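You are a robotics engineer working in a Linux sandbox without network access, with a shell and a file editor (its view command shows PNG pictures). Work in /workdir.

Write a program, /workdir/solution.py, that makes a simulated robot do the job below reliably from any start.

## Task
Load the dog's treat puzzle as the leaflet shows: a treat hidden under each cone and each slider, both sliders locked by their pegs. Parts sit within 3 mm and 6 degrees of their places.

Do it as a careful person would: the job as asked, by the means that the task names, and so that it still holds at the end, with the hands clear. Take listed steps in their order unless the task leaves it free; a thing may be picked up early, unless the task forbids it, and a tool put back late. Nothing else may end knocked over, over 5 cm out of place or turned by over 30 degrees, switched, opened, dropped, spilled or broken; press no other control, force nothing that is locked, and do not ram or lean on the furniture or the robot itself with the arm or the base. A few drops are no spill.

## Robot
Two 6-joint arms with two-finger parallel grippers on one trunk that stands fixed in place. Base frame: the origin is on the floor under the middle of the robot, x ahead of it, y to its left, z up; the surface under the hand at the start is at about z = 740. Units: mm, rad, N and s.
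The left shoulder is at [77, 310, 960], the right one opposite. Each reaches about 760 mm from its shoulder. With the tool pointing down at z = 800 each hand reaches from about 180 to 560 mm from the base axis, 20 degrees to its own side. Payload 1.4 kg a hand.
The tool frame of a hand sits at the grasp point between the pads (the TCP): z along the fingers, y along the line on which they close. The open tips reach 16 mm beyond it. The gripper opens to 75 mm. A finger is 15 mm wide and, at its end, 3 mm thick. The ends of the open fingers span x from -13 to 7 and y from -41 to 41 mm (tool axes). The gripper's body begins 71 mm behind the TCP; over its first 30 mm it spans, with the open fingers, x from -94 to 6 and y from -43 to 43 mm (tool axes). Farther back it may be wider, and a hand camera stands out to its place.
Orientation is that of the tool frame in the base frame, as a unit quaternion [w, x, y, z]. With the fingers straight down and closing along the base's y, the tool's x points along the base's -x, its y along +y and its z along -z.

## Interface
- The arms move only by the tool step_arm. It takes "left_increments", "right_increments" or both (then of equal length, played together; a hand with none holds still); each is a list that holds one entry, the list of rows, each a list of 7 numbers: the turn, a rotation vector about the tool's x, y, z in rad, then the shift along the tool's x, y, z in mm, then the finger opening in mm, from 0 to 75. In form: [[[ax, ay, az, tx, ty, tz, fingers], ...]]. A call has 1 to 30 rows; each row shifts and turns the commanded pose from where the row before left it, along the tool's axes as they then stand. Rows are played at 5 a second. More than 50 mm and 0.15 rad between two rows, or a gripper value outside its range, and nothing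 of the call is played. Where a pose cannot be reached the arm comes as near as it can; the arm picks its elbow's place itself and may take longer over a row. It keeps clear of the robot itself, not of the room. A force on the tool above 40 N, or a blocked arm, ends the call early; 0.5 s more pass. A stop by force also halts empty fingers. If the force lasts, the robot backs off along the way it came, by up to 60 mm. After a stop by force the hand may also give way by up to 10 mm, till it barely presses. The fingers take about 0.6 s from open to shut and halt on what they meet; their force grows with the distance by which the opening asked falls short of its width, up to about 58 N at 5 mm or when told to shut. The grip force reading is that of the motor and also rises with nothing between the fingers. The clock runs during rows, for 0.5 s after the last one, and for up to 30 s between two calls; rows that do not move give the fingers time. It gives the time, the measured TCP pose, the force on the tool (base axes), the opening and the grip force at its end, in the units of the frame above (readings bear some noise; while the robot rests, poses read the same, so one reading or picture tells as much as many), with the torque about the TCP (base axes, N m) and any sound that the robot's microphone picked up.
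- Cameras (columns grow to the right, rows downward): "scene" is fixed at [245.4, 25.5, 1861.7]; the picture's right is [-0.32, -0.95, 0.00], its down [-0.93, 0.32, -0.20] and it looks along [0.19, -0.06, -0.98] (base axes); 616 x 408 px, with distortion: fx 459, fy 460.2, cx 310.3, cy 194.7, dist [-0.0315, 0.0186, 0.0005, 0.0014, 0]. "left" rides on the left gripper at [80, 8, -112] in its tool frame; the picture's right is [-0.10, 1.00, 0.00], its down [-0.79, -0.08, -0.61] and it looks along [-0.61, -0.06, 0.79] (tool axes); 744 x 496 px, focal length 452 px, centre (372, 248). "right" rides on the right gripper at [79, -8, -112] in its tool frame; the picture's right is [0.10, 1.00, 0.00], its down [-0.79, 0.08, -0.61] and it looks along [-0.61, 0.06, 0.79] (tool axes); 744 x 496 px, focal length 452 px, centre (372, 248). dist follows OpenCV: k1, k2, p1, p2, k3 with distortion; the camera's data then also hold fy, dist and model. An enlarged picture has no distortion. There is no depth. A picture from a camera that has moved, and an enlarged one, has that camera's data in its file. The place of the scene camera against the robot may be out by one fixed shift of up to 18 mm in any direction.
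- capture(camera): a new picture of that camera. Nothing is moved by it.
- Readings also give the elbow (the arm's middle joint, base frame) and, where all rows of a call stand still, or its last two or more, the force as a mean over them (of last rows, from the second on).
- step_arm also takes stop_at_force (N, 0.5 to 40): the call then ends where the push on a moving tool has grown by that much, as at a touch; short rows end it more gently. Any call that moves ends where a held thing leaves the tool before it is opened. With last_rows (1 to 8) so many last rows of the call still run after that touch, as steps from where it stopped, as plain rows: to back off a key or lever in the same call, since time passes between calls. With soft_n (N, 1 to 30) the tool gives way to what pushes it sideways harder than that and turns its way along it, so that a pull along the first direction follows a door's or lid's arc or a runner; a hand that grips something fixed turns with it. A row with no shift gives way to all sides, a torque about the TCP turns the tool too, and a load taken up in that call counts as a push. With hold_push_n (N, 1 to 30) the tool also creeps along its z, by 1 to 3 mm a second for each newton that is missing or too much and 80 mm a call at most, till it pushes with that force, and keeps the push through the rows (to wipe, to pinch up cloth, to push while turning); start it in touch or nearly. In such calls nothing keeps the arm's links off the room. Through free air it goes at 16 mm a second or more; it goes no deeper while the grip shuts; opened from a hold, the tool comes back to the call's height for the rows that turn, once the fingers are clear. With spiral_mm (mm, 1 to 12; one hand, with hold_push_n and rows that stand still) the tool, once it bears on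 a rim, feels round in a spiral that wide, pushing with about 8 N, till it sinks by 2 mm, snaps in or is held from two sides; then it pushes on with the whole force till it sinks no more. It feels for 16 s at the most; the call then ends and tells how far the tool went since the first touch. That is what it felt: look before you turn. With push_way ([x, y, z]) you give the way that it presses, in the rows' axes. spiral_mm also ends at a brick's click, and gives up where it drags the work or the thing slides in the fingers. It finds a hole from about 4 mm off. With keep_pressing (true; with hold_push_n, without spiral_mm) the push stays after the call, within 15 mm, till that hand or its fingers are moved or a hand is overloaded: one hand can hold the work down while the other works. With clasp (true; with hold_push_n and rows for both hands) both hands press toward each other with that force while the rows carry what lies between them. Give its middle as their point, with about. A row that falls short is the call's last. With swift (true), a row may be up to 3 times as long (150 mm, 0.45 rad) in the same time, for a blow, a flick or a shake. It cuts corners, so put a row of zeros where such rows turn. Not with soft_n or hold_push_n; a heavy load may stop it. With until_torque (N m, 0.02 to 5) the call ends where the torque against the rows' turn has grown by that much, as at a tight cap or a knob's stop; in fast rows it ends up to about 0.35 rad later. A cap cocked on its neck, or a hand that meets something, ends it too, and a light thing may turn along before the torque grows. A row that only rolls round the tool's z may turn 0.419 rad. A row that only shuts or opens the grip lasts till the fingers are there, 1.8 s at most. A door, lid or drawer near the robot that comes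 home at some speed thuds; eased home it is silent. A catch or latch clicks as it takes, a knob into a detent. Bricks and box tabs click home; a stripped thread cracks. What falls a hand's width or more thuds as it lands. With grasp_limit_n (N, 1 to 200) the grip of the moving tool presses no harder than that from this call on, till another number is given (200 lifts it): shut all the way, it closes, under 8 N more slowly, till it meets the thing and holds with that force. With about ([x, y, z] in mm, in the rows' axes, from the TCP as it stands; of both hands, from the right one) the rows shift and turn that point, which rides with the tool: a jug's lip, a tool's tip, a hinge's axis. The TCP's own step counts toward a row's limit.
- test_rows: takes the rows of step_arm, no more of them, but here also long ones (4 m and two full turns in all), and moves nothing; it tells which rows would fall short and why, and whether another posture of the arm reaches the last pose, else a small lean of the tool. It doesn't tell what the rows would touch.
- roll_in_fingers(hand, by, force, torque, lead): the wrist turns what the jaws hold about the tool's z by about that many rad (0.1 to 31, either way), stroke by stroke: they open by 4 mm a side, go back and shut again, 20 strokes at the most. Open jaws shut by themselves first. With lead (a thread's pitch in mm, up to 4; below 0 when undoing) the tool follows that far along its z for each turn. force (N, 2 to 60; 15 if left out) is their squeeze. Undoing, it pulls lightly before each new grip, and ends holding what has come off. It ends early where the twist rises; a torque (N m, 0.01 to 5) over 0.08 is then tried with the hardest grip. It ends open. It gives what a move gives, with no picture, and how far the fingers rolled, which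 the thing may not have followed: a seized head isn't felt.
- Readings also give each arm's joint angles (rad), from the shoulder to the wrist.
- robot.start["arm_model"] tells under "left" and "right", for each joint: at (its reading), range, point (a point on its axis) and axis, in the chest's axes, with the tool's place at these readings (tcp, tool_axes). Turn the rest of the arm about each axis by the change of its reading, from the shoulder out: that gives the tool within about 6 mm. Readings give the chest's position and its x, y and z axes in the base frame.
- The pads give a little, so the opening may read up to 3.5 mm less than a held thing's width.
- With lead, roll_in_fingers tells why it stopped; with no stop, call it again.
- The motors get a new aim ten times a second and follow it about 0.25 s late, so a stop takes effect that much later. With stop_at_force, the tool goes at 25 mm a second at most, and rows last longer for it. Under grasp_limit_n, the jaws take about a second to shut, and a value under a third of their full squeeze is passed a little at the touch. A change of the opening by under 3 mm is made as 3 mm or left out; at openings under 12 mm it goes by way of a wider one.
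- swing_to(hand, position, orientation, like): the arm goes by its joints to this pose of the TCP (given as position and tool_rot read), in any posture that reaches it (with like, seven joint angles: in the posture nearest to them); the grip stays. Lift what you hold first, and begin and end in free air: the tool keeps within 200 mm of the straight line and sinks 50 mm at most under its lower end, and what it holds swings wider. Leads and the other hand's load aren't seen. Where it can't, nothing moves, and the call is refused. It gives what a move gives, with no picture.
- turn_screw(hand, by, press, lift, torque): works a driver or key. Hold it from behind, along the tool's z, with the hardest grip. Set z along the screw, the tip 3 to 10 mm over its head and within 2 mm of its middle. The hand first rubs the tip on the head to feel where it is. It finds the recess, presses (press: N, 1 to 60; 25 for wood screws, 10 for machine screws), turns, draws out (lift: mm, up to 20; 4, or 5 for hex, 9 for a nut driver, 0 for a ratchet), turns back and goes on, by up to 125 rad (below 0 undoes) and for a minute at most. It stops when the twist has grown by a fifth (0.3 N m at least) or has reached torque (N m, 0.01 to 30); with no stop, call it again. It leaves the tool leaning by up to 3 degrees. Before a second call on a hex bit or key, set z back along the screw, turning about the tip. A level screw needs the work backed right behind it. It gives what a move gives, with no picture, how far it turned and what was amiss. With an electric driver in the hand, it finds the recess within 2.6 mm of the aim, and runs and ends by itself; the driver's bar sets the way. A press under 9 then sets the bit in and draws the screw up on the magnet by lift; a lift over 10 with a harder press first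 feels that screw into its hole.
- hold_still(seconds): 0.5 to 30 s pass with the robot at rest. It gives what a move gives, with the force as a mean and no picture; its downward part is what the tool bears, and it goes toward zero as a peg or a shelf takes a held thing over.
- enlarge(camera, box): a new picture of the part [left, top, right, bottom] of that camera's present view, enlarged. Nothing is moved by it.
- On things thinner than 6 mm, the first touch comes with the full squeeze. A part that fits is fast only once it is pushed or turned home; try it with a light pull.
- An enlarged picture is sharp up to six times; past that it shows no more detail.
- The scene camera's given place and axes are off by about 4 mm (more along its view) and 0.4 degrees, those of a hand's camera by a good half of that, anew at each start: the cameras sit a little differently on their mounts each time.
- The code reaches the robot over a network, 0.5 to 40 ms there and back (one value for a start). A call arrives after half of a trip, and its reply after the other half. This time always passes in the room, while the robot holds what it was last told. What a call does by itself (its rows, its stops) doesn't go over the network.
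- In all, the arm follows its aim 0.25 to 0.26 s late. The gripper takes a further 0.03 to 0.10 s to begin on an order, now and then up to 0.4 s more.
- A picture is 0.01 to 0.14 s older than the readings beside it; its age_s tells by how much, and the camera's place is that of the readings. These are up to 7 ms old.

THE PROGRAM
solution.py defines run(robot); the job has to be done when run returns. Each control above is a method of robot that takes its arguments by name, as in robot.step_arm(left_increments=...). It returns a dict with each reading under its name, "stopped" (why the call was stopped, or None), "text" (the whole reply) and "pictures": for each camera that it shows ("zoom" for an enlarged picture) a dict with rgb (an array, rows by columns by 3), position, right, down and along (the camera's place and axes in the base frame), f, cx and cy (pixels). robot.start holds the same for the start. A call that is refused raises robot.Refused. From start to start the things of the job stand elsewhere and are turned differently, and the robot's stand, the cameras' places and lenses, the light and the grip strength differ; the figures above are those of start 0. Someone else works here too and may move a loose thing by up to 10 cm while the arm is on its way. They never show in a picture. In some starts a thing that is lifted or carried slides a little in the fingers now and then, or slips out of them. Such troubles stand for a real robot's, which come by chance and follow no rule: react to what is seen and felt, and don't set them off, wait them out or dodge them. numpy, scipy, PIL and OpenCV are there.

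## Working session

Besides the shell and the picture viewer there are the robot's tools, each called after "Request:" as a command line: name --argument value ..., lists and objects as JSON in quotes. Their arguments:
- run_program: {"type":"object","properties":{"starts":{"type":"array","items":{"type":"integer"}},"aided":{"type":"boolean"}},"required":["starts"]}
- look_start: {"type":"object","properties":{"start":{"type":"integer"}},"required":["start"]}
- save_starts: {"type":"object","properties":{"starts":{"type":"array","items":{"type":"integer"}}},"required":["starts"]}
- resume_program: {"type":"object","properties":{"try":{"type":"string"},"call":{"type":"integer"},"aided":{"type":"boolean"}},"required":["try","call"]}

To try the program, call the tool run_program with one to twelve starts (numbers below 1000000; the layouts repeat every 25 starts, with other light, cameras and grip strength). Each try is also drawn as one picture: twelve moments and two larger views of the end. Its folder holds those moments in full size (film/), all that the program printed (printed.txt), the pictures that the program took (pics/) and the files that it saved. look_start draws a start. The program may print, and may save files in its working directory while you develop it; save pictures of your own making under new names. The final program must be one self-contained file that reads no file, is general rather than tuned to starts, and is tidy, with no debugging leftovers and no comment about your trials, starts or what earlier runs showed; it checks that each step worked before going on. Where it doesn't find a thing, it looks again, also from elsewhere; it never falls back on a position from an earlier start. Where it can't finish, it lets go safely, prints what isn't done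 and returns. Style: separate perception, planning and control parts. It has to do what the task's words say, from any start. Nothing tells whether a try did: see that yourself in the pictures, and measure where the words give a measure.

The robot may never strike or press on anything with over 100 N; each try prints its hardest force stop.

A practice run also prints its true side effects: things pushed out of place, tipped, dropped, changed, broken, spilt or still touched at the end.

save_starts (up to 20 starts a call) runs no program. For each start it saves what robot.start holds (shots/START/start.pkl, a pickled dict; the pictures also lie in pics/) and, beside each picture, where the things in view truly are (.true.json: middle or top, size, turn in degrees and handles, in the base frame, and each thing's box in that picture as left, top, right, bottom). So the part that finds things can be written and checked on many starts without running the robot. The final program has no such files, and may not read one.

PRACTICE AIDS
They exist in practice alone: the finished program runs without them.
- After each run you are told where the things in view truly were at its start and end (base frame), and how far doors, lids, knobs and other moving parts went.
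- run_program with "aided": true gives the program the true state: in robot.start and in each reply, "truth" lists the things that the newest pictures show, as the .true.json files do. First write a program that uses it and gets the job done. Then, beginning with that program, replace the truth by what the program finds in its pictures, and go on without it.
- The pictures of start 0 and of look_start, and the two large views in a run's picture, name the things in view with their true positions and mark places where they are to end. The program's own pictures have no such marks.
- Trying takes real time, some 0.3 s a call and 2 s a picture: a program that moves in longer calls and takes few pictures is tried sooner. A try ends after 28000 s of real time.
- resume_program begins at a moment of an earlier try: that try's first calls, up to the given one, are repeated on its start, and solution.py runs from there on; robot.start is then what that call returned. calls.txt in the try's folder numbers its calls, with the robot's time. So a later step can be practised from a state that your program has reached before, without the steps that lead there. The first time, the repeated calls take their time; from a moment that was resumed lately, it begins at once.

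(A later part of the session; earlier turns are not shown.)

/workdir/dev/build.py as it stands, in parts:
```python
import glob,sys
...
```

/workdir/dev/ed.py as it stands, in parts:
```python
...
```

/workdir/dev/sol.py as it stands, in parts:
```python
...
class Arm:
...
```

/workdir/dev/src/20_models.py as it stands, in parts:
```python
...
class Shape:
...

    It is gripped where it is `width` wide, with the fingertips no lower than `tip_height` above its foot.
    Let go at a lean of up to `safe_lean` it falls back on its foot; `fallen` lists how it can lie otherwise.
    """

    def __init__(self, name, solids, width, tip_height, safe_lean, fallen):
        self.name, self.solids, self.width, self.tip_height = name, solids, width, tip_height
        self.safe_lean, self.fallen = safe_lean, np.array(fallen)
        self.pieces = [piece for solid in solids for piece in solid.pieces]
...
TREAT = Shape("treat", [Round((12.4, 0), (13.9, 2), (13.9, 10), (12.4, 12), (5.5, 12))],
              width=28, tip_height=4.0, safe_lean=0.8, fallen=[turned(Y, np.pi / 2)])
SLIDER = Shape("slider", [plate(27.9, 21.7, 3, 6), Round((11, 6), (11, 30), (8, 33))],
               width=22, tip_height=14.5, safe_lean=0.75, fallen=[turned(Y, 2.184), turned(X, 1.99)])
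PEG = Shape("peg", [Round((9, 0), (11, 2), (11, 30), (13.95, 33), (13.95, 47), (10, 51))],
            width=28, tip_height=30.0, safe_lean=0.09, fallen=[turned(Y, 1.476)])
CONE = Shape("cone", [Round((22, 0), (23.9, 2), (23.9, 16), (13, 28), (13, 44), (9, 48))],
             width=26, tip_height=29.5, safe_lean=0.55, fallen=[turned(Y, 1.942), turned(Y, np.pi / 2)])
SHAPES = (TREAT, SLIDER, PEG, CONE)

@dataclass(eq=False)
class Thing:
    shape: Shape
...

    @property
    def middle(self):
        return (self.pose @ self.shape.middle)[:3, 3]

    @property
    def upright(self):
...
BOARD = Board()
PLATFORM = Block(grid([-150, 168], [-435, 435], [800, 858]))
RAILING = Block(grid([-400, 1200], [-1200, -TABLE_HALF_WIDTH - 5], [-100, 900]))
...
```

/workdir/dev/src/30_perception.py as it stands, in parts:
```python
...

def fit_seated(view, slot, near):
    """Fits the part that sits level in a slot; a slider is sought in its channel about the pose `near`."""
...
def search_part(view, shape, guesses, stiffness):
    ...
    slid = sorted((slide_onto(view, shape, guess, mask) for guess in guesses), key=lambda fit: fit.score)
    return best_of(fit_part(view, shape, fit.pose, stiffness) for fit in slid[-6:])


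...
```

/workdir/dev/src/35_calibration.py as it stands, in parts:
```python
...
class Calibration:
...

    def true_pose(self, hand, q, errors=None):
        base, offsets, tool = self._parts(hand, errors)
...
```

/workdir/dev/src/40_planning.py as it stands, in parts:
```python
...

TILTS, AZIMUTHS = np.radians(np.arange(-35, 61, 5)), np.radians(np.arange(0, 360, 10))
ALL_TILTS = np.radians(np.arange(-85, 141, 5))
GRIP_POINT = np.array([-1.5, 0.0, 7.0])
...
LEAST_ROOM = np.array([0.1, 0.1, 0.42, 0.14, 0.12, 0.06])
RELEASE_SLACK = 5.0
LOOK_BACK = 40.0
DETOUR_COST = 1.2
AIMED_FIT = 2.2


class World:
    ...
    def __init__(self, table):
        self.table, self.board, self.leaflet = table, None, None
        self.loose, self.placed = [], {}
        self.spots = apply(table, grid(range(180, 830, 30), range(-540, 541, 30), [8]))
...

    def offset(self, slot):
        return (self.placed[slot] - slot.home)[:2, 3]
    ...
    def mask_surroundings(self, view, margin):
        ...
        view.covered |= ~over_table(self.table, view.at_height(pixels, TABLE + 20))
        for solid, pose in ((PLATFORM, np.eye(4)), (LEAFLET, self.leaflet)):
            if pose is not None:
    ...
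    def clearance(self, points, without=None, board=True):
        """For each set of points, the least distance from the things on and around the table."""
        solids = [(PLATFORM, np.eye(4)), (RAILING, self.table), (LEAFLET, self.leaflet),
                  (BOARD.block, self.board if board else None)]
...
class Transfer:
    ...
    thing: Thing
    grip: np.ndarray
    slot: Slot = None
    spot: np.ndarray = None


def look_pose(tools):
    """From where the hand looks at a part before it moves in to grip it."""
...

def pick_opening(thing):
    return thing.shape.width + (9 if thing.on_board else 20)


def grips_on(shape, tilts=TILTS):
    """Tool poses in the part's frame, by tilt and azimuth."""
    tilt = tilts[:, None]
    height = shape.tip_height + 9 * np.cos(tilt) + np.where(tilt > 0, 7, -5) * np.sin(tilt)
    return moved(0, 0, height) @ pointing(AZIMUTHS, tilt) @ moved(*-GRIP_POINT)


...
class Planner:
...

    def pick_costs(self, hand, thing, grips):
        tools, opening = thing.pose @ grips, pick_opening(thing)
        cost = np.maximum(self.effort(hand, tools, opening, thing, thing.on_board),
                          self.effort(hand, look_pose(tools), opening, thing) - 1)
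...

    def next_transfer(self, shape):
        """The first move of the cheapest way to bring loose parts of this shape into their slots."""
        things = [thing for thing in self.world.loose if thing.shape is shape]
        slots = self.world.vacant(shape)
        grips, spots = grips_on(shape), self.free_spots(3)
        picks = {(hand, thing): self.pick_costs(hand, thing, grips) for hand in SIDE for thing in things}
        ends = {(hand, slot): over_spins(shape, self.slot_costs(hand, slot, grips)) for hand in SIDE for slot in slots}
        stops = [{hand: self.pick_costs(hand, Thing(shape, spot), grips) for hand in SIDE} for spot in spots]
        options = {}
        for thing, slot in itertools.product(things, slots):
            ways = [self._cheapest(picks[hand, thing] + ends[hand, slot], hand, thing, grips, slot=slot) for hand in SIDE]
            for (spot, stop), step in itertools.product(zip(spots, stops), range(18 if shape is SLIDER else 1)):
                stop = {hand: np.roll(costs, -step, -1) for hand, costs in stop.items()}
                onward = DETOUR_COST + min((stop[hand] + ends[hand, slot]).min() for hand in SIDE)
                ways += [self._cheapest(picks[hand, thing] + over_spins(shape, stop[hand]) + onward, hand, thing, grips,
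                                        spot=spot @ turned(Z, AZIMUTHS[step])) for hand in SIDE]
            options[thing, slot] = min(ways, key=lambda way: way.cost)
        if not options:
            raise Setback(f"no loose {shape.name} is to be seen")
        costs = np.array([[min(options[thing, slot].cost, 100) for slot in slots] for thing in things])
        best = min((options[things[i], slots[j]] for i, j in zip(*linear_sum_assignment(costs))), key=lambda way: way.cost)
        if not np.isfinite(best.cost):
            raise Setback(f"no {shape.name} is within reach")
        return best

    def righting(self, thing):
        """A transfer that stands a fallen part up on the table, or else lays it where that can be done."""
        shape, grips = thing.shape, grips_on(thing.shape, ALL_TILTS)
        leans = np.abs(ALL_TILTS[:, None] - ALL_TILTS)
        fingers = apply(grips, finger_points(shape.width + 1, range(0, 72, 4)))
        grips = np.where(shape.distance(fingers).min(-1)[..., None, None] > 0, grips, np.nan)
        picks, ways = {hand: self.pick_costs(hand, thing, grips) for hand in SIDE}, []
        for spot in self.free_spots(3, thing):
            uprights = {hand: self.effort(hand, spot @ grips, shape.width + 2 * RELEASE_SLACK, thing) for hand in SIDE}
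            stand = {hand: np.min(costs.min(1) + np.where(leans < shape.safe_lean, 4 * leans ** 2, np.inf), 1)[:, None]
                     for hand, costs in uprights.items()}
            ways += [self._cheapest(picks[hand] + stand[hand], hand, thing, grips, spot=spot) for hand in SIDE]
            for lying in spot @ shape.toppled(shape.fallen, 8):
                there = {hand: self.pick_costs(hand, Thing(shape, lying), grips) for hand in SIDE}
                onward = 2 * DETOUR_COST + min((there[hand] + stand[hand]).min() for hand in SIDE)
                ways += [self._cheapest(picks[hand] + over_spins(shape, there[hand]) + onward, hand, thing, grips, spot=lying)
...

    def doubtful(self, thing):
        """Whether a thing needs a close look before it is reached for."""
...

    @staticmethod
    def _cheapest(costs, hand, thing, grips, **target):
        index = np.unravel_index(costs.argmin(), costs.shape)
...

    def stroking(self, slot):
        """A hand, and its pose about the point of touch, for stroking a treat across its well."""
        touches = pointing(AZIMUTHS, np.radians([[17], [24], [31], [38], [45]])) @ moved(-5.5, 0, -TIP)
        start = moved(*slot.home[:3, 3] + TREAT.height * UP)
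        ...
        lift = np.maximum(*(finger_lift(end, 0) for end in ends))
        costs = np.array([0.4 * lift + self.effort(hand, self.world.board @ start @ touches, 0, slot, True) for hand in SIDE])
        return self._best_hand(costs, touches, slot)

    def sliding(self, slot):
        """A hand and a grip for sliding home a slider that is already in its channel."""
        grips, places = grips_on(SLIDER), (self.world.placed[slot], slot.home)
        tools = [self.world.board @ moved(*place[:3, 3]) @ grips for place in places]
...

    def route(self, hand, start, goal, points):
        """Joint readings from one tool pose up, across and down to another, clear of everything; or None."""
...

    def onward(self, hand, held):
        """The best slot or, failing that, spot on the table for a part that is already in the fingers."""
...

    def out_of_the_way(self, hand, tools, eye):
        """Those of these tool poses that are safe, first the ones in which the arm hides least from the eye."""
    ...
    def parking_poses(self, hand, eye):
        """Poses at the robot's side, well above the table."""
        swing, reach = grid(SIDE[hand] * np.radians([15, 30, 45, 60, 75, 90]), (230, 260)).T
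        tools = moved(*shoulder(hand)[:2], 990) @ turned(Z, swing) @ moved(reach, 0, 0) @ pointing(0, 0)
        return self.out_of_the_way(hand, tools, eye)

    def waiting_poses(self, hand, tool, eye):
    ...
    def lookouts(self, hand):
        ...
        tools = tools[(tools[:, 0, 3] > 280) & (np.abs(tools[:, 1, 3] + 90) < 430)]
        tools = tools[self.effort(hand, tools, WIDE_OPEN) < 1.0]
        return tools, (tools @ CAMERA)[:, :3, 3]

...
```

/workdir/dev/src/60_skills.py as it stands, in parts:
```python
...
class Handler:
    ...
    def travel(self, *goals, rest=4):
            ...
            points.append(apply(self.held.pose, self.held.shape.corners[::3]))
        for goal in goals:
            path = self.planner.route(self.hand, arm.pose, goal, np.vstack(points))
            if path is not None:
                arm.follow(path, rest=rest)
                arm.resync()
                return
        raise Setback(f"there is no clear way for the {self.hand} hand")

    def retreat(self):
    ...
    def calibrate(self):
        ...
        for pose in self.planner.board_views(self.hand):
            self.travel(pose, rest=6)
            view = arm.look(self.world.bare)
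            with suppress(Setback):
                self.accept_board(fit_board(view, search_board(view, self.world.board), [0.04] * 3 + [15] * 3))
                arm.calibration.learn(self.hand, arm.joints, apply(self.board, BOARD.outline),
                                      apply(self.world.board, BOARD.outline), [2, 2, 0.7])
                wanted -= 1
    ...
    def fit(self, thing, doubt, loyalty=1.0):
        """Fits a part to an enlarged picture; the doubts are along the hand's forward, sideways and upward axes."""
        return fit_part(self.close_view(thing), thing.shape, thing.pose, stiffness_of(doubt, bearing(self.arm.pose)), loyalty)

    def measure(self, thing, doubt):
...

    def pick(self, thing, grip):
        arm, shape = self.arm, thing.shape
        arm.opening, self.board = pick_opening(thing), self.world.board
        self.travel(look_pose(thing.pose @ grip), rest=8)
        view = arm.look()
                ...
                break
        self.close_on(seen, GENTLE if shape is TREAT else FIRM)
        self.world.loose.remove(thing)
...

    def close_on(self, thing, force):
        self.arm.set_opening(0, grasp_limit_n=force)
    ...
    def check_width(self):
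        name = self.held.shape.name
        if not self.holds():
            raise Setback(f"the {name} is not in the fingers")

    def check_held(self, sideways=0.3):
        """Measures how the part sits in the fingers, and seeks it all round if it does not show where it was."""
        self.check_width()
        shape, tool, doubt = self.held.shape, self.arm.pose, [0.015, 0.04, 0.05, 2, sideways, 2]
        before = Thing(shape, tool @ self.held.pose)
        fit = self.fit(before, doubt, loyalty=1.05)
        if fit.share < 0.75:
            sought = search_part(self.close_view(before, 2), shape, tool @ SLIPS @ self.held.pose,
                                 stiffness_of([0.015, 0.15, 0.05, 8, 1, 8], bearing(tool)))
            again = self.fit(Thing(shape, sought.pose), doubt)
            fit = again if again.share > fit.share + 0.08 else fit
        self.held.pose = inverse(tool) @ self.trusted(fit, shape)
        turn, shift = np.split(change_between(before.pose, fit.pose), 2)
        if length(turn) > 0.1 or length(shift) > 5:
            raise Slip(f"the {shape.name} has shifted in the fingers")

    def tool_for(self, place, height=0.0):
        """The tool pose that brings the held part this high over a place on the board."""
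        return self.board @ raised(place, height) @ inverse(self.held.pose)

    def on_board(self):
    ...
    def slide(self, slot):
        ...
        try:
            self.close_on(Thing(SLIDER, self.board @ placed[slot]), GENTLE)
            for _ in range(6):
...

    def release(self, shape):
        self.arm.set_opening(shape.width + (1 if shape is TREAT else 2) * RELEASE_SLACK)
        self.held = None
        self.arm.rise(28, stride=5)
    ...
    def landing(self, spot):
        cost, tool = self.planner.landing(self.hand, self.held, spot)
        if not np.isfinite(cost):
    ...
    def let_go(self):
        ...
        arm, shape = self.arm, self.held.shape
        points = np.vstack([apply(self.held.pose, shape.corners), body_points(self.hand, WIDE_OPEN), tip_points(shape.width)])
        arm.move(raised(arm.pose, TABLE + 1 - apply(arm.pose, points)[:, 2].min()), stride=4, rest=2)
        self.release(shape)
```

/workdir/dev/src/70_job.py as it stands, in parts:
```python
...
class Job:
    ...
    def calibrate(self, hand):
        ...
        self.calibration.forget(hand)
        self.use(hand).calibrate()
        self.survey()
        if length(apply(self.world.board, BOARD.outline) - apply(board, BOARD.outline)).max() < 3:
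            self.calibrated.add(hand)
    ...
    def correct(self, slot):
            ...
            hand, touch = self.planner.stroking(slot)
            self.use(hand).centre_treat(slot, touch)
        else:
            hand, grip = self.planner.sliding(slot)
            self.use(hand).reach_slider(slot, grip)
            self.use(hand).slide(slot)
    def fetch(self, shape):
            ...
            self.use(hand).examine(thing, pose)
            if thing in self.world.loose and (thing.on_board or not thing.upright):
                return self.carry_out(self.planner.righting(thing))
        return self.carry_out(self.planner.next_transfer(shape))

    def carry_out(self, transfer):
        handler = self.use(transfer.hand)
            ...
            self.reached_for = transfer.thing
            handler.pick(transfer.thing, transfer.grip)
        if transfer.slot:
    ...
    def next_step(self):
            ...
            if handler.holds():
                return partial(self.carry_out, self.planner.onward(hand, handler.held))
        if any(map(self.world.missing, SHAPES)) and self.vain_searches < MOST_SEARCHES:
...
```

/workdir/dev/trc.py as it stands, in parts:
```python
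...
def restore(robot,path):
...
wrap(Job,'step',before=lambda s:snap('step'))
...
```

```bash
cd /workdir/dev; cp -r src src_031; python3 - <<'E'
from ed import *
# --- parking, route
between('src/40_planning.py','    def route(self','    def onward(self','''    def folded(self, hand, swings):
        """Tool poses with the arm drawn in and the hand well above the table, swung so far to the arm's own side."""
        return self.calibration.true_pose(hand, FOLDED + np.outer(SIDE[hand] * np.radians(swings), np.eye(6)[0]))

    def route(self, hand, start, goals, points):
        """Joint readings that lead clear of everything to the first goal that allows it, if need be with the arm drawn in."""
        for goal in goals:
            path = self.arch(hand, start, goal, points)
            if path is not None:
                return path
        hubs = self.folded(hand, range(-45, 76, 15))
        for goal in goals[:3]:
            for hub in hubs[np.argsort(length(hubs - start)[:, :2].sum(1) + length(hubs - goal)[:, :2].sum(1))]:
                legs = self.arch(hand, start, hub, points), self.arch(hand, hub, goal, points)
                if all(leg is not None for leg in legs):
                    return np.vstack(legs)
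        raise Setback(f"there is no clear way for the {hand} hand")

    def arch(self, hand, start, goal, points):
        """Joint readings from one tool pose up, across and down to another, clear of everything; or None."""
        to_joints = partial(self.calibration.read_joints, hand)
        ends = np.minimum(self.calibration.room(hand, to_joints(np.array([start, goal]))).min(0), EASY_ROOM)
        widest, path = -np.inf, None
        for lift, swing in itertools.product((0, 20, 40, 65, 95, 130), (False, True)):
            height = min(start[2, 3], goal[2, 3]) + lift
            tops = [raised(pose, max(height - pose[2, 3], 0)) for pose in (start, goal)]
            across = np.linspace(*to_joints(np.array(tops)), 30) if swing else to_joints(straight(*tops, 30))
            room = self.calibration.room(hand, across)
            poses = self.calibration.true_pose(hand, across)
            reach = length(poses[:, :2, 3] - shoulder(hand)[:2])
            if (np.all(room > np.minimum(EASY_ROOM / 2, ends) - 0.1 * np.maximum(ends, 0.1))
                    and reach.min() > min(reach[0], reach[-1], 260) - 15):
                gaps = self.world.clearance(apply(poses, points))
                if gaps.min() > max(widest + 2, min(4, *gaps[[0, -1]] - 1) if lift > 60 else 4):
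                    widest = gaps.min()
                    path = np.vstack([to_joints(straight(start, tops[0])), across, to_joints(straight(tops[1], goal))])
                if widest > 18:
                    break
        return path

''')
edit('src/40_planning.py',
("length(hubs - start)[:, :2].sum(1) + length(hubs - goal)[:, :2].sum(1)","sum(length((hubs - end)[:, :2, 3]) for end in (start, goal))"),
("RELEASE_SLACK = 5.0\n","FOLDED = np.array([0, -0.1, 1.9, 1.1, 0, 0])\nRELEASE_SLACK = 5.0\n"),
('''        """Poses at the robot's side, well above the table."""
        swing, reach = grid(SIDE[hand] * np.radians([15, 30, 45, 60, 75, 90]), (230, 260)).T
        tools = moved(*shoulder(hand)[:2], 990) @ turned(Z, swing) @ moved(reach, 0, 0) @ pointing(0, 0)
        return self.out_of_the_way(hand, tools, eye)
''','''        return self.out_of_the_way(hand, self.folded(hand, range(0, 91, 15)), eye)
'''),
("        tools = tools[self.effort(hand, tools, WIDE_OPEN) < 1.0]\n","        tools = tools[(self.effort(hand, tools, WIDE_OPEN) < 1.0) & (self.strain(hand, tools) < 0.3)]\n"),
("        self.table, self.board, self.leaflet = table, None, None\n","        self.table, self.platform, self.board, self.leaflet = table, np.eye(4), None, None\n"),
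("((PLATFORM, np.eye(4)), (LEAFLET, self.leaflet)):","((PLATFORM, self.platform), (LEAFLET, self.leaflet)):"),
("[(PLATFORM, np.eye(4)), (RAILING","[(PLATFORM, self.platform), (RAILING"),
("TILTS, AZIMUTHS = np.radians(np.arange(-35, 61, 5)), np.radians(np.arange(0, 360, 10))\n","TILTS = np.radians([*range(-35, 50, 5), *np.arange(50, 66, 1.5)])\nAZIMUTHS = np.radians(np.arange(0, 360, 10))\n"),
('''        """A hand, and its pose about the point of touch, for stroking a treat across its well."""
''','''        """A hand, and its pose about the point of touch, for stroking a treat across its well, best not forwards."""
'''),
('''        costs = np.array([0.4 * lift + self.effort(hand, self.world.board @ start @ touches, 0, slot, True) for hand in SIDE])
''','''        forwards = np.maximum(0.2 - touches[..., :2, 2] @ unit(self.world.offset(slot)) / length(touches[..., :2, 2]), 0)
        costs = np.array([0.4 * lift + 1.2 * forwards ** 2 + self.effort(hand, self.world.board @ start @ touches, 0, slot, True)
                          for hand in SIDE])
'''),
)
edit('src/20_models.py',("grid([-150, 168], [-435, 435], [800, 858])","grid([-150, 172], [-438, 438], [800, 860])"))
edit('src/35_calibration.py',('''    def true_pose(self''','''    @property
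    def robot_pose(self):
        return moved(*self.errors[24:])

    def true_pose(self'''))
edit('src/70_job.py',('''        self.use(hand).calibrate()
''','''        self.use(hand).calibrate()
        self.world.platform = self.calibration.robot_pose
'''),
('''            self.use(hand).centre_treat(slot, touch)
''','''            self.use(hand).centre_treat(slot, touch)
            if slot in self.world.askew(TREAT):
                raise Setback(f"the {slot.name} is still off the middle of its well")
'''))
edit('src/60_skills.py',
('''        for goal in goals:
            path = self.planner.route(self.hand, arm.pose, goal, np.vstack(points))
            if path is not None:
                arm.follow(path, rest=rest)
                arm.resync()
                return
        raise Setback(f"there is no clear way for the {self.hand} hand")
''','''        arm.follow(self.planner.route(self.hand, arm.pose, goals, np.vstack(points)), rest=rest)
        arm.resync()
'''),
('''            self.travel(pose, rest=6)
            view = arm.look(self.world.bare)
            with suppress(Setback):
''','''            with suppress(Setback):
                self.travel(pose, rest=6)
                view = arm.look(self.world.bare)
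'''),
('''        return fit_part(self.close_view(thing), thing.shape, thing.pose, stiffness_of(doubt, bearing(self.arm.pose)), loyalty)
''','''        view, stiffness = self.close_view(thing), stiffness_of(doubt, bearing(self.arm.pose))
        fit = fit_part(view, thing.shape, thing.pose, stiffness, loyalty)
        return fit if fit.share > 0.7 else best_of([fit, fit_shaded(view, thing.shape, thing.pose, stiffness)])
'''),
)
between('src/60_skills.py','    def check_held(self','    def tool_for(self','''    def check_held(self, sideways=0.3):
        """Measures how the part sits in the fingers, and seeks it all round if it does not show where it was."""
        self.check_width()
        shape, tool, doubt = self.held.shape, self.arm.pose, [0.015, 0.04, 0.05, 2, sideways, 2]
        squeezed = tool @ squeeze(shape, self.arm.read("width"))
        before = Thing(shape, squeezed @ self.held.pose)
        fit = self.fit(before, doubt, loyalty=1.05)
        if fit.share < 0.75:
            view = self.close_view(before, 2)
            sought = search_part(view, shape, squeezed @ SLIPS @ self.held.pose,
                                 stiffness_of([0.015, 0.15, 0.05, 8, 1, 8], bearing(tool)))
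            again = self.fit(Thing(shape, sought.pose), doubt)
            if again.share * colour_match(view, shape, again) > (fit.share + 0.08) * colour_match(view, shape, fit):
                fit = again
        change = change_between(before.pose, self.trusted(fit, shape))
        self.held.pose = inverse(tool) @ nudged(tool @ self.held.pose, change)
        if length(change[:3]) > 0.1 or length(change[3:]) > 5:
            raise Slip(f"the {shape.name} has shifted in the fingers")

''')
edit('src/30_perception.py',
('''def fit_seated(view''','''def fit_shaded(view, shape, guess, stiffness):
    """Fits a part by its creases alone, from many starts; for when its colour does not show its outline."""
    scale = view.focal / view.local(guess[:3, 3])[2]
    reaches = [round(max(scale * mm, 3)) for mm in (2.5, 2, 1.3, 0.8, 0.4, 0, 0)]
    shifts = np.vstack([circle(0, 0, 1), circle(2.5, 0, 6), circle(5, 0, 10)]) @ view.pose[:3, :3].T
    return best_of(fit_edges(view, guess, partial(match_creases, shape=shape), reaches, stiffness, moved(*shift) @ guess)
                   for shift in shifts)


def fit_seated(view'''),
('''    return best_of(fit_part(view, shape, fit.pose, stiffness) for fit in slid[-6:])
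''','''    fits = [fit_part(view, shape, fit.pose, stiffness) for fit in slid[-6:]]
    return max(fits, key=lambda fit: fit.score * colour_match(view, shape, fit))


def colour_match(view, shape, fit):
    """A weight for a fit that grows with how much of the part has the right colour."""
    return 0.4 + coverage(view, shape, fit.pose)
'''))
edit('src/20_models.py',('''@dataclass(eq=False)
class Thing:''','''def squeeze(shape, opening):
    """The stretch, in the tool frame, of a part that is held at this opening: only treats give."""
    return np.diag([1, np.interp(opening, (23.5, 27.7), (0.907, 1)) if shape is TREAT else 1, 1, 1])


@dataclass(eq=False)
class Thing:'''))
E
python3 build.py; python3 -c "import sol"; sed -i 's/p.route(.right.,arm.pose,g,pts) is not None/len(p.route("right",arm.pose,[g],pts))/' /tmp/r1.py; python3 /tmp/r1.py; cat > /tmp/r2b.py <<'E'
import sys,os; sys.path.insert(0,'/workdir/dev');os.chdir('/tmp')
from trc import *
job,_=restore(None,'/workdir/runs/031_start25/state/0319_step.pkl');p,w=job.planner,job.world;w.platform=job.calibration.robot_pose
t0=time.time();t=p.next_transfer(SLIDER);print(time.time()-t0);h=job.handlers[t.hand];arm=h.arm;hand=t.hand
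goal=look_pose(t.thing.pose@t.grip);start=arm.pose
points=np.vstack([body_points(hand,42),tip_points(42)])
t0=time.time();path=p.route(hand,start,[goal],points);print(len(path),time.time()-t0)
print(p.calibration.true_pose(hand,path)[::9,:3,3])
for hand in SIDE: print(len(p.lookouts(hand)[0]))
E
python3 /tmp/r2b.py
```

```text
8 table [ 0. -8.] pose [537.27 -51.83 855.83] q [27. 68. 28. 66. 11. 25.] offs [-0.9  2.8 -4.  -5.9  2.4 -0.5]
0.8067531585693359
108 0.051786184310913086
[[  60.15 -529.46  989.23]
 [  60.15 -529.46  989.23]
 [ 108.85 -529.85  987.16]
 [ 182.1  -510.8   985.06]
 [ 248.68 -468.11  984.18]
 [ 279.89 -434.96  984.23]
 [ 279.89 -434.96  984.23]
 [ 279.89 -434.96  984.23]
 [ 358.39 -406.44  948.18]
 [ 476.13 -363.65  894.1 ]
 [ 593.88 -320.87  840.03]
 [ 659.29 -297.11  809.99]]
487
663Traceback (most recent call last):
  File "/tmp/r1.py", line 9, in <module>
    goals=p.parking_poses('right',job.scene.pose[:3,3]);print(len(goals),goals[:,:2,3].round().tolist())
  File "/workdir/dev/sol.py", line 1443, in parking_poses
    return self.out_of_the_way(hand, self.folded(hand, range(0, 91, 15)), eye)
           ~~~~~~~~~~~~~~~~~~~^^^^^^^^^^^^^^^^^^^^^^^^^^^^^^^^^^^^^^^^^^^^^^^^
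  File "/workdir/dev/sol.py", line 1439, in out_of_the_way
    costs = hiding.mean(1) + 0.1 * self.strain(hand, tools) + np.where(self.world.clearance(body) > 30, 0, np.inf)
                                                                       ~~~~~~~~~~~~~~~~~~~~^^^^^^
  File "/workdir/dev/sol.py", line 1146, in clearance
    solids = [(PLATFORM, self.platform), (RAILING, self.table), (LEAFLET, self.leaflet),
                         ^^^^^^^^^^^^^
AttributeError: 'World' object has no attribute 'platform'
```

```bash
cd /workdir/dev; python3 - <<'E'
from ed import *
edit('trc.py',("job,extra=U(open(path,'rb')).load();","job,extra=U(open(path,'rb')).load();job.world.platform=job.calibration.robot_pose;"),
("wrap(Planner,'righting',lambda t,s,*a,**k:log('RIGHTING',t.hand,","wrap(Planner,'retrieval',lambda t,s,*a,**k:log('NO RETRIEVAL') if t is None else log('RIGHTING',t.hand,'width',t.width,"))
edit('src/20_models.py',
('''    It is gripped where it is `width` wide, with the fingertips no lower than `tip_height` above its foot.
''','''    Each of its `holds` is a width and how far above the foot the fingertips have to stay; the first is the usual one.
'''),
('''    def __init__(self, name, solids, width, tip_height, safe_lean, fallen):
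        self.name, self.solids, self.width, self.tip_height = name, solids, width, tip_height
''','''    def __init__(self, name, solids, holds, safe_lean, fallen):
        self.name, self.solids, self.holds = name, solids, holds
        self.width, self.tip_height = holds[0]
'''),
("width=28, tip_height=4.0,","holds=[(28, 4.0)],"),
("width=22, tip_height=14.5,","holds=[(22, 14.5), (56, -1.0), (43.5, -1.0)],"),
("width=28, tip_height=30.0,","holds=[(28, 30.0), (22, 8.0)],"),
("width=26, tip_height=29.5,","holds=[(26, 29.5), (48, 4.0)],"),
)
edit('src/40_planning.py',
('''    grip: np.ndarray
    slot''','''    grip: np.ndarray
    width: float
    slot'''),
('''def pick_opening(thing):
    return thing.shape.width + (9 if thing.on_board else 20)


def grips_on(shape, tilts=TILTS):
    """Tool poses in the part's frame, by tilt and azimuth."""
    tilt = tilts[:, None]
    height = shape.tip_height + 9 * np.cos(tilt) + np.where(tilt > 0, 7, -5) * np.sin(tilt)
    return moved(0, 0, height) @ pointing(AZIMUTHS, tilt) @ moved(*-GRIP_POINT)
''','''def pick_opening(thing, width):
    return min(width + (9 if thing.on_board else 20), WIDE_OPEN)


def grips_at(tip_height, tilts=TILTS):
    """Tool poses in a part's frame, by tilt and azimuth."""
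    tilt = tilts[:, None]
    height = tip_height + 9 * np.cos(tilt) + np.where(tilt > 0, 7, -5) * np.sin(tilt)
    return moved(0, 0, height) @ pointing(AZIMUTHS, tilt) @ moved(*-GRIP_POINT)


def all_grips(shape, width, tip_height):
    """Grips from any side; those in which the pads would not meet the part at this width are not numbers."""
    grips = grips_at(tip_height, ALL_TILTS)
    clear = shape.distance(apply(grips, finger_points(width + 1, range(0, 72, 4)))).min(-1) > 0
    meets = shape.distance(apply(grips, grid((-8, -4, 0, 4), [width / 2 - 1], (4, 8, 12)))).min(-1) < 0
    square = (shape is not SLIDER or width == shape.width) | (np.abs(np.sin(2 * AZIMUTHS)) < 0.1)
    return np.where((clear & meets & square)[..., None, None], grips, np.nan)
'''),
('''    def pick_costs(self, hand, thing, grips):
        tools, opening = thing.pose @ grips, pick_opening(thing)
''','''    def pick_costs(self, hand, thing, grips, width):
        tools, opening = thing.pose @ grips, pick_opening(thing, width)
'''),
("grips, places = grips_on(SLIDER),","grips, places = grips_at(SLIDER.tip_height),"),
)
between('src/40_planning.py','    def next_transfer(self','    def doubtful(self','''    def next_transfer(self, shape):
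        """The first move of the cheapest way to bring loose parts of this shape into their slots."""
        loose = [thing for thing in self.world.loose if thing.shape is shape]
        slots, grips, spots = self.world.vacant(shape), grips_at(shape.tip_height), self.free_spots(3)
        picks = {thing: {hand: self.pick_costs(hand, thing, grips, shape.width) for hand in SIDE}
                 for thing in loose if thing.upright and not thing.on_board}
        things = [thing for thing in picks if np.isfinite(list(picks[thing].values())).any()]
        if not things:
            return self.last_resort(shape, loose)
        ends = {(hand, slot): over_spins(shape, self.slot_costs(hand, slot, grips)) for hand in SIDE for slot in slots}
        stops = [{hand: self.pick_costs(hand, Thing(shape, spot), grips, shape.width) for hand in SIDE} for spot in spots]
        options = {}
        for thing, slot in itertools.product(things, slots):
            transfer = partial(cheapest_grip, thing, grips, shape.width)
            ways = [transfer(hand, picks[thing][hand] + ends[hand, slot], slot=slot) for hand in SIDE]
            for (spot, stop), step in itertools.product(zip(spots, stops), range(18 if shape is SLIDER else 1)):
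                stop = {hand: np.roll(costs, -step, -1) for hand, costs in stop.items()}
                onward = DETOUR_COST + min((stop[hand] + ends[hand, slot]).min() for hand in SIDE)
                ways += [transfer(hand, picks[thing][hand] + over_spins(shape, stop[hand]) + onward,
                                  spot=spot @ turned(Z, AZIMUTHS[step])) for hand in SIDE]
            options[thing, slot] = min(ways, key=lambda way: way.cost)
        costs = np.array([[min(options[thing, slot].cost, 100) for slot in slots] for thing in things])
        best = cheapest(options[things[i], slots[j]] for i, j in zip(*linear_sum_assignment(costs)))
        if best is None:
            raise Setback(f"the place of a {shape.name} is out of reach")
        return best

    def last_resort(self, shape, things):
        """For parts that no usual grip gets at: a transfer that retrieves one, or else clears a neighbour away."""
        transfers = (self.retrieval(thing, self.free_spots(3, thing)) for thing in things)
        clearings = (self.retrieval(other, [spot for spot in self.free_spots(8)
                                            if length(spot[:3, 3] - thing.middle) > ELBOW_ROOM][:3])
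                     for thing in things for other in self.world.neighbours(thing))
        transfer = next(filter(None, itertools.chain(transfers, clearings)), None)
        if transfer is None:
            raise Setback(f"no {shape.name} is within reach" if things else f"no loose {shape.name} is to be seen")
        return transfer

    def retrieval(self, thing, spots):
        """A transfer that stands a fallen or outlying part up at one of these spots, or else lays it there; or None.

        If no square grip will do, the fingers close askew and so turn the part between them.
        """
        for skews in ((0,), (-0.2, 0.2), (-0.4, 0.4)):
            best = cheapest(way for skew, hold in itertools.product(skews, thing.shape.holds)
                            for way in self._retrievals(thing, spots, skew, *hold))
            if best:
                return best
        return None

    def _retrievals(self, thing, spots, skew, width, tip_height):
        shape, grips = thing.shape, all_grips(thing.shape, width, tip_height)
        skewed = grips @ turned(Z, skew) @ moved(0, 0, -11 * abs(skew))
        room = shape.distance(apply(skewed, finger_points(pick_opening(thing, width), range(0, 72, 4)))).min(-1)
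        picks = {hand: self.pick_costs(hand, thing, skewed, width) + np.where(room > 1, width != shape.width, np.inf)
                 for hand in SIDE}
        if not np.isfinite(list(picks.values())).any():
            return
        transfer, leans = partial(cheapest_grip, thing, skewed, width), np.abs(ALL_TILTS[:, None] - ALL_TILTS)
        for spot in spots:
            uprights = {hand: self.effort(hand, spot @ grips, width + 2 * RELEASE_SLACK, thing) for hand in SIDE}
            stand = {hand: np.min(costs.min(1) + np.where(leans < shape.safe_lean, 4 * leans ** 2, np.inf), 1)[:, None]
                     for hand, costs in uprights.items()}
            yield from (transfer(hand, picks[hand] + stand[hand], spot=spot) for hand in SIDE)
            for lying in [] if thing.upright else spot @ shape.toppled(shape.fallen, 8):
                there = {hand: self.pick_costs(hand, Thing(shape, lying), grips, width) for hand in SIDE}
                onward = 2 * DETOUR_COST + min((there[hand] + stand[hand]).min() for hand in SIDE)
                yield from (transfer(hand, picks[hand] + over_spins(shape, there[hand]) + onward, spot=lying) for hand in SIDE)

    def landing(self, hand, held, opening, spot):
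        """The cost and the tool pose of letting a held part go so that it comes to rest at the spot."""
        shape, upright = held.shape, lean(spot) < 0.1
        turns = AZIMUTHS if upright else spins(shape)
        leans = np.linspace(-1, 1, 11) * shape.safe_lean * upright
        tools = (spot @ turned(Z, turns) @ inverse(held.pose))[:, None] @ turned(Y, leans)
        tools = shape.grounded(tools @ held.pose, TABLE) @ inverse(held.pose)
        costs = self.effort(hand, tools, opening) + 4 * leans ** 2
        costs += (shape is SLIDER) * 3 * np.abs(np.sin(turns))[:, None]
        return costs.min(), tools[np.unravel_index(costs.argmin(), costs.shape)]

''')
between('src/40_planning.py','    @staticmethod\n    def _cheapest','    def stroking(self','')
between('src/40_planning.py','    def onward(self','    def out_of_the_way','''    def onward(self, hand, held, opening):
        """The best slot or, failing that, spot on the table for a part that is in the fingers and is free at this opening."""
        shape, grips = held.shape, turned(Z, spins(held.shape)) @ inverse(held.pose)
        slots = self.world.vacant(shape) if opening < shape.width + 3 * RELEASE_SLACK else []
        transfer = partial(Transfer, hand=hand, thing=held, grip=None, width=None)
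        ways = [transfer(self.slot_costs(hand, slot, grips).min(), slot=slot) for slot in slots]
        ways += [transfer(DETOUR_COST + 1 + self.landing(hand, held, opening, spot)[0], spot=spot) for spot in self.free_spots(8)]
        best = cheapest(ways)
        if best is None:
            raise Setback(f"the {shape.name} cannot be put anywhere as it is held")
        return best

''')
edit('src/40_planning.py',
('''def look_pose(tools):''','''def cheapest(transfers):
    return min((transfer for transfer in transfers if np.isfinite(transfer.cost)), key=lambda way: way.cost, default=None)


def cheapest_grip(thing, grips, width, hand, costs, **target):
    index = np.unravel_index(costs.argmin(), costs.shape)
    return Transfer(costs[index], hand, thing, grips[index], width, **target)


def look_pose(tools):'''),
("DETOUR_COST = 1.2\n","DETOUR_COST = 1.2\nELBOW_ROOM = 190.0\n"),
('''    def offset(self, slot):''','''    def neighbours(self, thing):
        """The other loose parts near a thing, first those between it and the robot."""
        near = [other for other in self.loose if 0 < length(other.middle - thing.middle) < ELBOW_ROOM]
        return sorted(near, key=lambda other: length(other.middle - thing.middle + (70, 0, 0)))

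    def offset(self, slot):'''))
edit('src/60_skills.py',
('''    def pick(self, thing, grip):
        arm, shape = self.arm, thing.shape
        arm.opening, self.board = pick_opening(thing), self.world.board
''','''    def pick(self, thing, grip, width):
        arm, shape = self.arm, thing.shape
        arm.opening, self.board = pick_opening(thing, width), self.world.board
'''),
("self.close_on(seen, GENTLE if shape is TREAT else FIRM)","self.close_on(seen, width, GENTLE if shape is TREAT else FIRM)"),
("self.close_on(Thing(SLIDER, self.board @ placed[slot]), GENTLE)","self.close_on(Thing(SLIDER, self.board @ placed[slot]), SLIDER.width, GENTLE)"),
('''    def release(self, shape):
        self.arm.set_opening(shape.width + (1 if shape is TREAT else 2) * RELEASE_SLACK)
''','''    def free_opening(self, shape):
        """An opening at which the fingers are clear of the part between them."""
        return min(max(shape.width, self.arm.read("width")) + (1 if shape is TREAT else 2) * RELEASE_SLACK, WIDE_OPEN)

    def release(self, shape):
        self.arm.set_opening(self.free_opening(shape))
'''),
("self.planner.landing(self.hand, self.held, spot)","self.planner.landing(self.hand, self.held, self.free_opening(self.held.shape), spot)"),
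("tip_points(shape.width)])","tip_points(arm.read(\"width\"))])"),
("        points = np.vstack([apply(self.held.pose, shape.corners), body_points(self.hand, WIDE_OPEN), ","        points = np.vstack([apply(self.held.pose, shape.corners), body_points(self.hand, WIDE_OPEN),\n                            "),
('''        self.check_width()
        shape, tool, doubt =''','''        name = self.held.shape.name
        if not self.holds():
            raise Setback(f"the {name} has slipped out of the fingers")
        shape, tool, doubt ='''),
)
between('src/60_skills.py','    def close_on(self','    def check_held(self','''    def close_on(self, thing, width, force):
        """Shuts the fingers on a thing, and opens them again if they do not stop at this width."""
        arm, opening = self.arm, self.arm.opening
        arm.set_opening(0, grasp_limit_n=force)
        if not -4.5 < arm.read("width") - width < 2.5:
            arm.set_opening(opening)
            raise Setback(f"the {thing.shape.name} is not in the fingers")
        self.held = Thing(thing.shape, between_fingers(inverse(arm.pose) @ thing.pose))

    def holds(self):
        """Whether a part is in the fingers; one that has gone is forgotten."""
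        if self.arm.read("width") < 5:
            self.held = None
        return self.held is not None

''')
edit('src/70_job.py',
('''            if thing in self.world.loose and (thing.on_board or not thing.upright):
                return self.carry_out(self.planner.righting(thing))
''','''            if thing in self.world.loose and (thing.on_board or not thing.upright):
                transfer = self.planner.retrieval(thing, self.planner.free_spots(3, thing))
                if transfer:
                    return self.carry_out(transfer)
'''),
("handler.pick(transfer.thing, transfer.grip)","handler.pick(transfer.thing, transfer.grip, transfer.width)"),
("self.planner.onward(hand, handler.held))","self.planner.onward(hand, handler.held, handler.free_opening(handler.held.shape)))"))
E
python3 build.py; python3 -c "import sol"; python3 /tmp/r1.py
cat > /tmp/r4.py <<'E'
import sys,os; sys.path.insert(0,'/workdir/dev');os.chdir('/tmp')
from trc import *
import glob
def show(t):
    if t is None: return None
    g=t.thing.pose@t.grip
    return t.hand,t.thing.shape.name,t.thing.middle.round(),'w',t.width,'tilt',np.degrees(tool_tilt(g)).round(),'roll',round(g[2,1],2),t.slot.name if t.slot else (t.spot[:2,3].round(),np.degrees(lean(t.spot)).round()),round(t.cost,2)
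for s,sh in ((27,SLIDER),(2,SLIDER),(26,CONE)):
    fs=sorted(glob.glob(f'/workdir/runs/031_start{s}/state/*_step.pkl'))
    if not fs: continue
    job,_=restore(None,fs[-1]);p,w=job.planner,job.world
    print([(t.shape.name,t.middle.round(),np.degrees(lean(t.pose)).round()) for t in w.loose])
    t0=time.time()
    try: print(s,show(p.next_transfer(sh)),time.time()-t0)
    except Setback as e: print(s,e,time.time()-t0)
for sh in SHAPES:
    for h in sh.holds: print(sh.name,h,np.isfinite(all_grips(sh,*h)[...,0,0]).sum(1))
E
python3 /tmp/r4.py
```

```text
8 table [ 0. -8.] pose [537.27 -51.83 855.83] q [27. 68. 28. 66. 11. 25.] offs [-0.9  2.8 -4.  -5.9  2.4 -0.5]
3 [[261.0, -455.0], [294.0, -384.0], [308.0, -307.0]]
 start clearance 60.0 room [2.02 0.76 0.17 0.38 1.3  1.62]
  goal q [-30.  -6. 109.  63.   0.   0.] 60.0 54
  goal q [-15.  -6. 109.  63.   0.  -0.] 60.0 54
  goal q [ -0.  -6. 109.  63.  -0.  -0.] 60.0 54
10 table [  0. -48.] pose [494.32 -75.19 901.58] q [ 22.  40.  71.  49. -17. -32.] offs [ 0.6 -0.7 -0.1 -3.4  1.8  1.8]
4 [[235.0, -486.0], [278.0, -429.0], [306.0, -363.0], [316.0, -292.0]]
 start clearance 60.0 room [2.1  1.3  0.99 0.67 1.23 1.51]
  goal q [-45.  -6. 109.  63.  -0.  -0.] 60.0 54
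  goal q [-30.  -6. 109.  63.  -0.   0.] 60.0 54
  goal q [-15.  -6. 109.  63.   0.   0.] 60.0 54
11 table [   0. -148.] pose [ 483.15 -194.58  866.49] q [12. 40. 76. 55.  5. 25.] offs [ 0.2  0.3 -0.1 -4.3  1.5  1. ]
7 [[39.0, -569.0], [111.0, -560.0], [179.0, -533.0], [237.0, -489.0], [281.0, -432.0], [310.0, -365.0], [320.0, -293.0]]
 start clearance 60.0 room [2.29 1.29 1.09 0.57 1.42 1.61]
  goal q [-90.  -6. 109.  63.   0.   0.] 60.0 54
  goal q [-75.  -6. 109.  63.   0.   0.] 60.0 54
  goal q [-60.  -6. 109.  63.  -0.  -0.] 60.0 54
[('slider', array([702.,  51., 756.]), np.float64(0.0)), ('peg', array([ 537., -310.,  766.]), np.float64(0.0)), ('peg', array([713., 187., 766.]), np.float64(0.0)), ('cone', array([ 443., -488.,  764.]), np.float64(0.0)), ('cone', array([469.,  27., 764.]), np.float64(0.0)), ('cone', array([627., 123., 764.]), np.float64(0.0))]
27 ('left', 'slider', array([702.,  51., 756.]), 'w', 22, 'tilt', np.float64(57.0), 'roll', np.float64(0.0), (array([360.,  60.]), np.float64(0.0)), np.float64(4.7)) 0.6921913623809814
[('cone', array([532.,  28., 759.]), np.float64(111.0))]
26 ('left', 'cone', array([532.,  28., 759.]), 'w', 48, 'tilt', np.float64(24.0), 'roll', np.float64(0.0), (array([360., 144.]), np.float64(90.0)), np.float64(5.2)) 2.9446961879730225
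treat (28, 4.0) [36 36 36 36 36 36 36 36 36 36 36 36 36 36 36 36 36 36 36 36 36 36 36 36 36 36 36 36 36 36 36 36 36 36 36 36 36 36 36 36 36 36 36 36 36 36]
slider (22, 14.5) [ 0  0  0  0  2 36 36 36 36 36 36 36 36 36 36 36 36 36 36 36 36 36 36 36 36 36 36 36 36 36 36 36 36 36 36 36 36 36  0  0  0  0  0  0  0  0]
slider (56, -1.0) [2 2 2 2 2 2 2 2 2 2 2 2 2 2 2 2 2 2 2 2 2 2 2 2 2 2 2 2 2 2 2 2 2 2 2 2 2 2 2 2 2 2 2 2 2 2]
slider (43.5, -1.0) [2 2 2 2 2 2 2 2 2 2 2 2 2 2 2 2 2 2 2 2 2 2 2 2 2 2 2 2 2 2 2 2 2 2 2 2 2 2 2 2 2 2 2 2 2 2]
peg (28, 30.0) [36 36 36 36 36 36 36 36 36 36 36 36 36 36 36 36 36 36 36 36 36 36 36 36 36 36 36 36 36 36 36 36 36 36 36 36 36 36 36 36 36 36 36 36 36 36]
peg (22, 8.0) [36 36 36 36 36 36 36  0  0  0  0  0  0  0  0  0  0  0 36  0  0  0  0  0  0  0  0  0  0  0  0  0  0  0  0  0 36 36 36 36 36 36 36 36 36 36]
cone (26, 29.5) [ 0  0  0  0  0 36 36 36 36 36 36 36 36 36 36 36 36 36 36 36 36 36 36 36 36 36 36 36 36 36 36 36 36 36 36 36 36  0  0  0  0  0  0  0  0  0]
cone (48, 4.0) [36 36 36 36 36 36 36 36 36 36 36 36 36 36 36 36 36 36 36 36 36 36 36 36 36 36 36 36 36 36 36 36 36 36 36 36 36 36 36 36 36 36 36 36 36 36]
```

```bash
cd /workdir/dev; cat > /tmp/r5.py <<'E'
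import sys,os; sys.path.insert(0,'/workdir/dev');os.chdir('/tmp')
from trc import *
import glob,sol
for q in ([0,-.1,1.9,1.1,0,0],[0,-.2,2.05,1.1,0,0],[0,-.3,2.15,1.1,0,0],[0,-.4,2.2,1.15,0,0]):
    t=tool_pose('right',np.array(q));print(q,t[:3,3]-shoulder('right')*(1,1,0),np.degrees(tool_tilt(t)))
job,_=restore(None,sorted(glob.glob('/workdir/runs/031_start26/state/*_step.pkl'))[-1]);p,w=job.planner,job.world
print(w.board[:2,3]);w.placed={}
rng=np.random.default_rng(0)
for sh in SHAPES:
    res=[]
    for k in range(60):
        lying=sh.toppled(sh.fallen,36);lying=lying[rng.integers(len(lying))]
        while 1:
            x,y=rng.uniform(260,680),rng.uniform(-450,300)
            w.loose=[]
            th=Thing(sh,on_table(x,y,0)@lying)
            if w.clearance(apply(th.pose,sh.corners))>1: break
        w.loose=[th]
        r=[]
        for skew in (0,0.2,0.4):
          for hold in sh.holds:
            width=hold[0];ok=False
            for sk in {skew,-skew}:
                g=all_grips(sh,*hold)@turned(Z,sk)@moved(0,0,-11*skew)
                room = sh.distance(apply(g, finger_points(pick_opening(th, width), range(0, 72, 4)))).min(-1)
                ok|=any(np.isfinite(p.pick_costs(h,th,g,width)[room>1]).any() for h in SIDE)
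            r.append(ok)
        res.append(r)
        if not any(r): print('   none',sh.name,round(x),round(y),th.pose[:3,2],w.clearance(apply(th.pose,sh.corners)).round())
    res=np.array(res);print(sh.name,'each',res.mean(0).round(2),'cumul',np.maximum.accumulate(res,1).mean(0).round(2))
E
time python3 /tmp/r5.py
```

```text
[0, -0.1, 1.9, 1.1, 0, 0] [260.64   0.   981.6 ] 13.84223941206127
[0, -0.2, 2.05, 1.1, 0, 0] [222.16   0.   964.61] 10.977450436407157
[0, -0.3, 2.15, 1.1, 0, 0] [196.59   0.   958.08] 10.977450436407153
[0, -0.4, 2.2, 1.15, 0, 0] [171.98   0.   961.64] 10.977450436407153
[ 447.06 -106.42]
   none treat 304 22 [0.98 0.17 0.  ] -0.0
   none treat 649 -120 [-0.64  0.77  0.  ] -0.0
   none treat 651 -364 [-0. -1.  0.] 0.0
   none treat 663 -173 [ 0.34 -0.94  0.  ] -0.0
treat each [0.82 0.9  0.92] cumul [0.82 0.9  0.93]
   none slider 643 124 [ 0.7   0.59 -0.41] -0.0
   none slider 675 -313 [ 0.71  0.41 -0.58] -0.0
   none slider 671 280 [-0.28 -0.77 -0.58] -0.0
   none slider 340 197 [-0.63  0.53 -0.58] -0.0
   none slider 656 -301 [ 0.28  0.77 -0.58] -0.0
   none slider 605 -11 [ 0.63 -0.53 -0.58] -0.0
   none slider 670 -369 [ 0.46  0.79 -0.41] -0.0
slider each [0.37 0.48 0.35 0.3  0.48 0.37 0.   0.47 0.38] cumul [0.37 0.58 0.83 0.85 0.85 0.87 0.87 0.87 0.88]
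   none peg 638 -114 [-0.17 -0.98  0.09] -0.0
   none peg 649 -137 [-0.5   0.86  0.09] -0.0
peg each [0.87 0.63 0.93 0.77 0.97 0.92] cumul [0.87 0.87 0.93 0.95 0.97 0.97]
   none cone 339 -213 [-0.81  0.47 -0.36] -0.0
cone each [0.63 0.93 0.7  0.98 0.53 0.98] cumul [0.63 0.93 0.93 0.98 0.98 0.98]
real	3m36.905s
user	3m20.726s
sys	0m15.858s
```

```bash
cd /workdir/dev; python3 - <<'E'
from ed import *
edit('src/20_models.py',("holds=[(28, 30.0), (22, 8.0)],","holds=[(28, 30.0)],"))
edit('src/40_planning.py',("[0, -0.1, 1.9, 1.1, 0, 0]","[0, -0.2, 2.05, 1.1, 0, 0]"))
E
python3 build.py; python3 /tmp/r1.py | grep -v goal; ls /workdir/runs/031_start26/state/ | tail -22 | tr '\n' ' '; grep -n "SETBACK\|RIGHTING\|EXAMINED" /workdir/runs/031_start26/log.txt | cut -c1-170 | tail -40; cat e2.py
```

```text
8 table [ 0. -8.] pose [537.27 -51.83 855.83] q [27. 68. 28. 66. 11. 25.] offs [-0.9  2.8 -4.  -5.9  2.4 -0.5]
4 [[183.0, -488.0], [228.0, -436.0], [258.0, -374.0], [270.0, -306.0]]
 start clearance 60.0 room [2.02 0.76 0.17 0.38 1.3  1.62]
10 table [  0. -48.] pose [494.32 -75.19 901.58] q [ 22.  40.  71.  49. -17. -32.] offs [ 0.6 -0.7 -0.1 -3.4  1.8  1.8]
7 [[40.0, -528.0], [101.0, -520.0], [158.0, -497.0], [207.0, -459.0], [245.0, -411.0], [269.0, -354.0], [277.0, -292.0]]
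 start clearance 60.0 room [2.1  1.3  0.99 0.67 1.23 1.51]
11 table [   0. -148.] pose [ 483.15 -194.58  866.49] q [12. 40. 76. 55.  5. 25.] offs [ 0.2  0.3 -0.1 -4.3  1.5  1. ]
7 [[39.0, -531.0], [101.0, -523.0], [159.0, -500.0], [209.0, -462.0], [248.0, -413.0], [273.0, -356.0], [281.0, -294.0]]
 start clearance 60.0 room [2.29 1.29 1.09 0.57 1.42 1.61]
0716_step.pkl 0741_place.pkl 0756_placed.pkl 0756_step.pkl 0777_place.pkl 0807_placed.pkl 0807_step.pkl 0828_place.pkl 0852_placed.pkl 0852_step.pkl 0872_place.pkl 0873_step.pkl 0887_step.pkl 0900_step.pkl 0913_step.pkl 0926_step.pkl 0938_step.pkl 0951_step.pkl 0965_step.pkl 0977_step.pkl 0989_step.pkl 1002_step.pkl 637:[592] SETBACK the slider has shifted in the fingers
1018:[873] SETBACK the right arm's move ended early (stopped in row 5 (right hand): the held thing left the tool; the commanded pose is now the measured one)
1032:[887] EXAMINED right cone [530.97  29.57 759.39] axis [ 0.35 -0.86 -0.36] True
1033:[887] SETBACK the fallen cone cannot be gripped
1047:[900] EXAMINED left cone [529.5   29.89 759.41] axis [ 0.35 -0.86 -0.37] True
1048:[900] SETBACK the fallen cone cannot be gripped
1062:[913] EXAMINED right cone [530.35  30.34 759.43] axis [ 0.35 -0.87 -0.36] True
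1063:[913] SETBACK the fallen cone cannot be gripped
1077:[926] EXAMINED left cone [530.96  29.46 759.41] axis [ 0.35 -0.86 -0.36] True
1078:[926] SETBACK the fallen cone cannot be gripped
1092:[938] SETBACK the cone is not where it should be
1106:[951] EXAMINED right cone [531.49  28.25 759.41] axis [ 0.35 -0.86 -0.37] True
1107:[951] SETBACK the fallen cone cannot be gripped
1121:[965] EXAMINED right cone [530.35  28.5  759.4 ] axis [ 0.35 -0.86 -0.36] True
1122:[965] SETBACK the fallen cone cannot be gripped
1136:[977] EXAMINED left cone [529.72  31.93 759.47] axis [ 0.36 -0.86 -0.37] True
1137:[977] SETBACK the fallen cone cannot be gripped
1151:[989] EXAMINED left cone [530.47  29.27 759.39] axis [ 0.35 -0.86 -0.36] True
1152:[989] SETBACK the fallen cone cannot be gripped
1166:[1002] EXAMINED right cone [531.76  27.97 759.41] axis [ 0.35 -0.86 -0.36] True
1167:[1002] SETBACK the fallen cone cannot be gripped
1181:[1015] EXAMINED right cone [532.22  26.65 759.39] axis [ 0.35 -0.87 -0.36] True
1182:[1015] SETBACK the fallen cone cannot be gripped
from trc import *
def run(robot):
    sol.run(Proxy(robot))
```

```bash
cd /workdir/dev; cat > res.py <<'E'
import sys,os
os.system('python3 /workdir/dev/build.py')
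run,n=sys.argv[1:3]
open('/workdir/solution.py','w').write(f'''import sys
sys.path.insert(0,'/workdir/dev')
from trc import *
def run(robot):
    job,_=restore(Proxy(robot),'/workdir/runs/{run}/state/{int(n):04d}_step.pkl')
    job.setbacks=[]
    {sys.argv[3] if len(sys.argv)>3 else 'pass'}
    job.do()
''')
E
python3 res.py 031_start26 873; sed -n 870,876p /workdir/runs/031_start26/calls.txt | cut -c1-150
```

```text
870 1176.6 s step_arm
871 1178.5 s step_arm
872 1178.6 s enlarge
873 1180.9 s step_arm
874 1187.5 s step_arm
875 1189.8 s step_arm
876 1189.8 s enlarge
```

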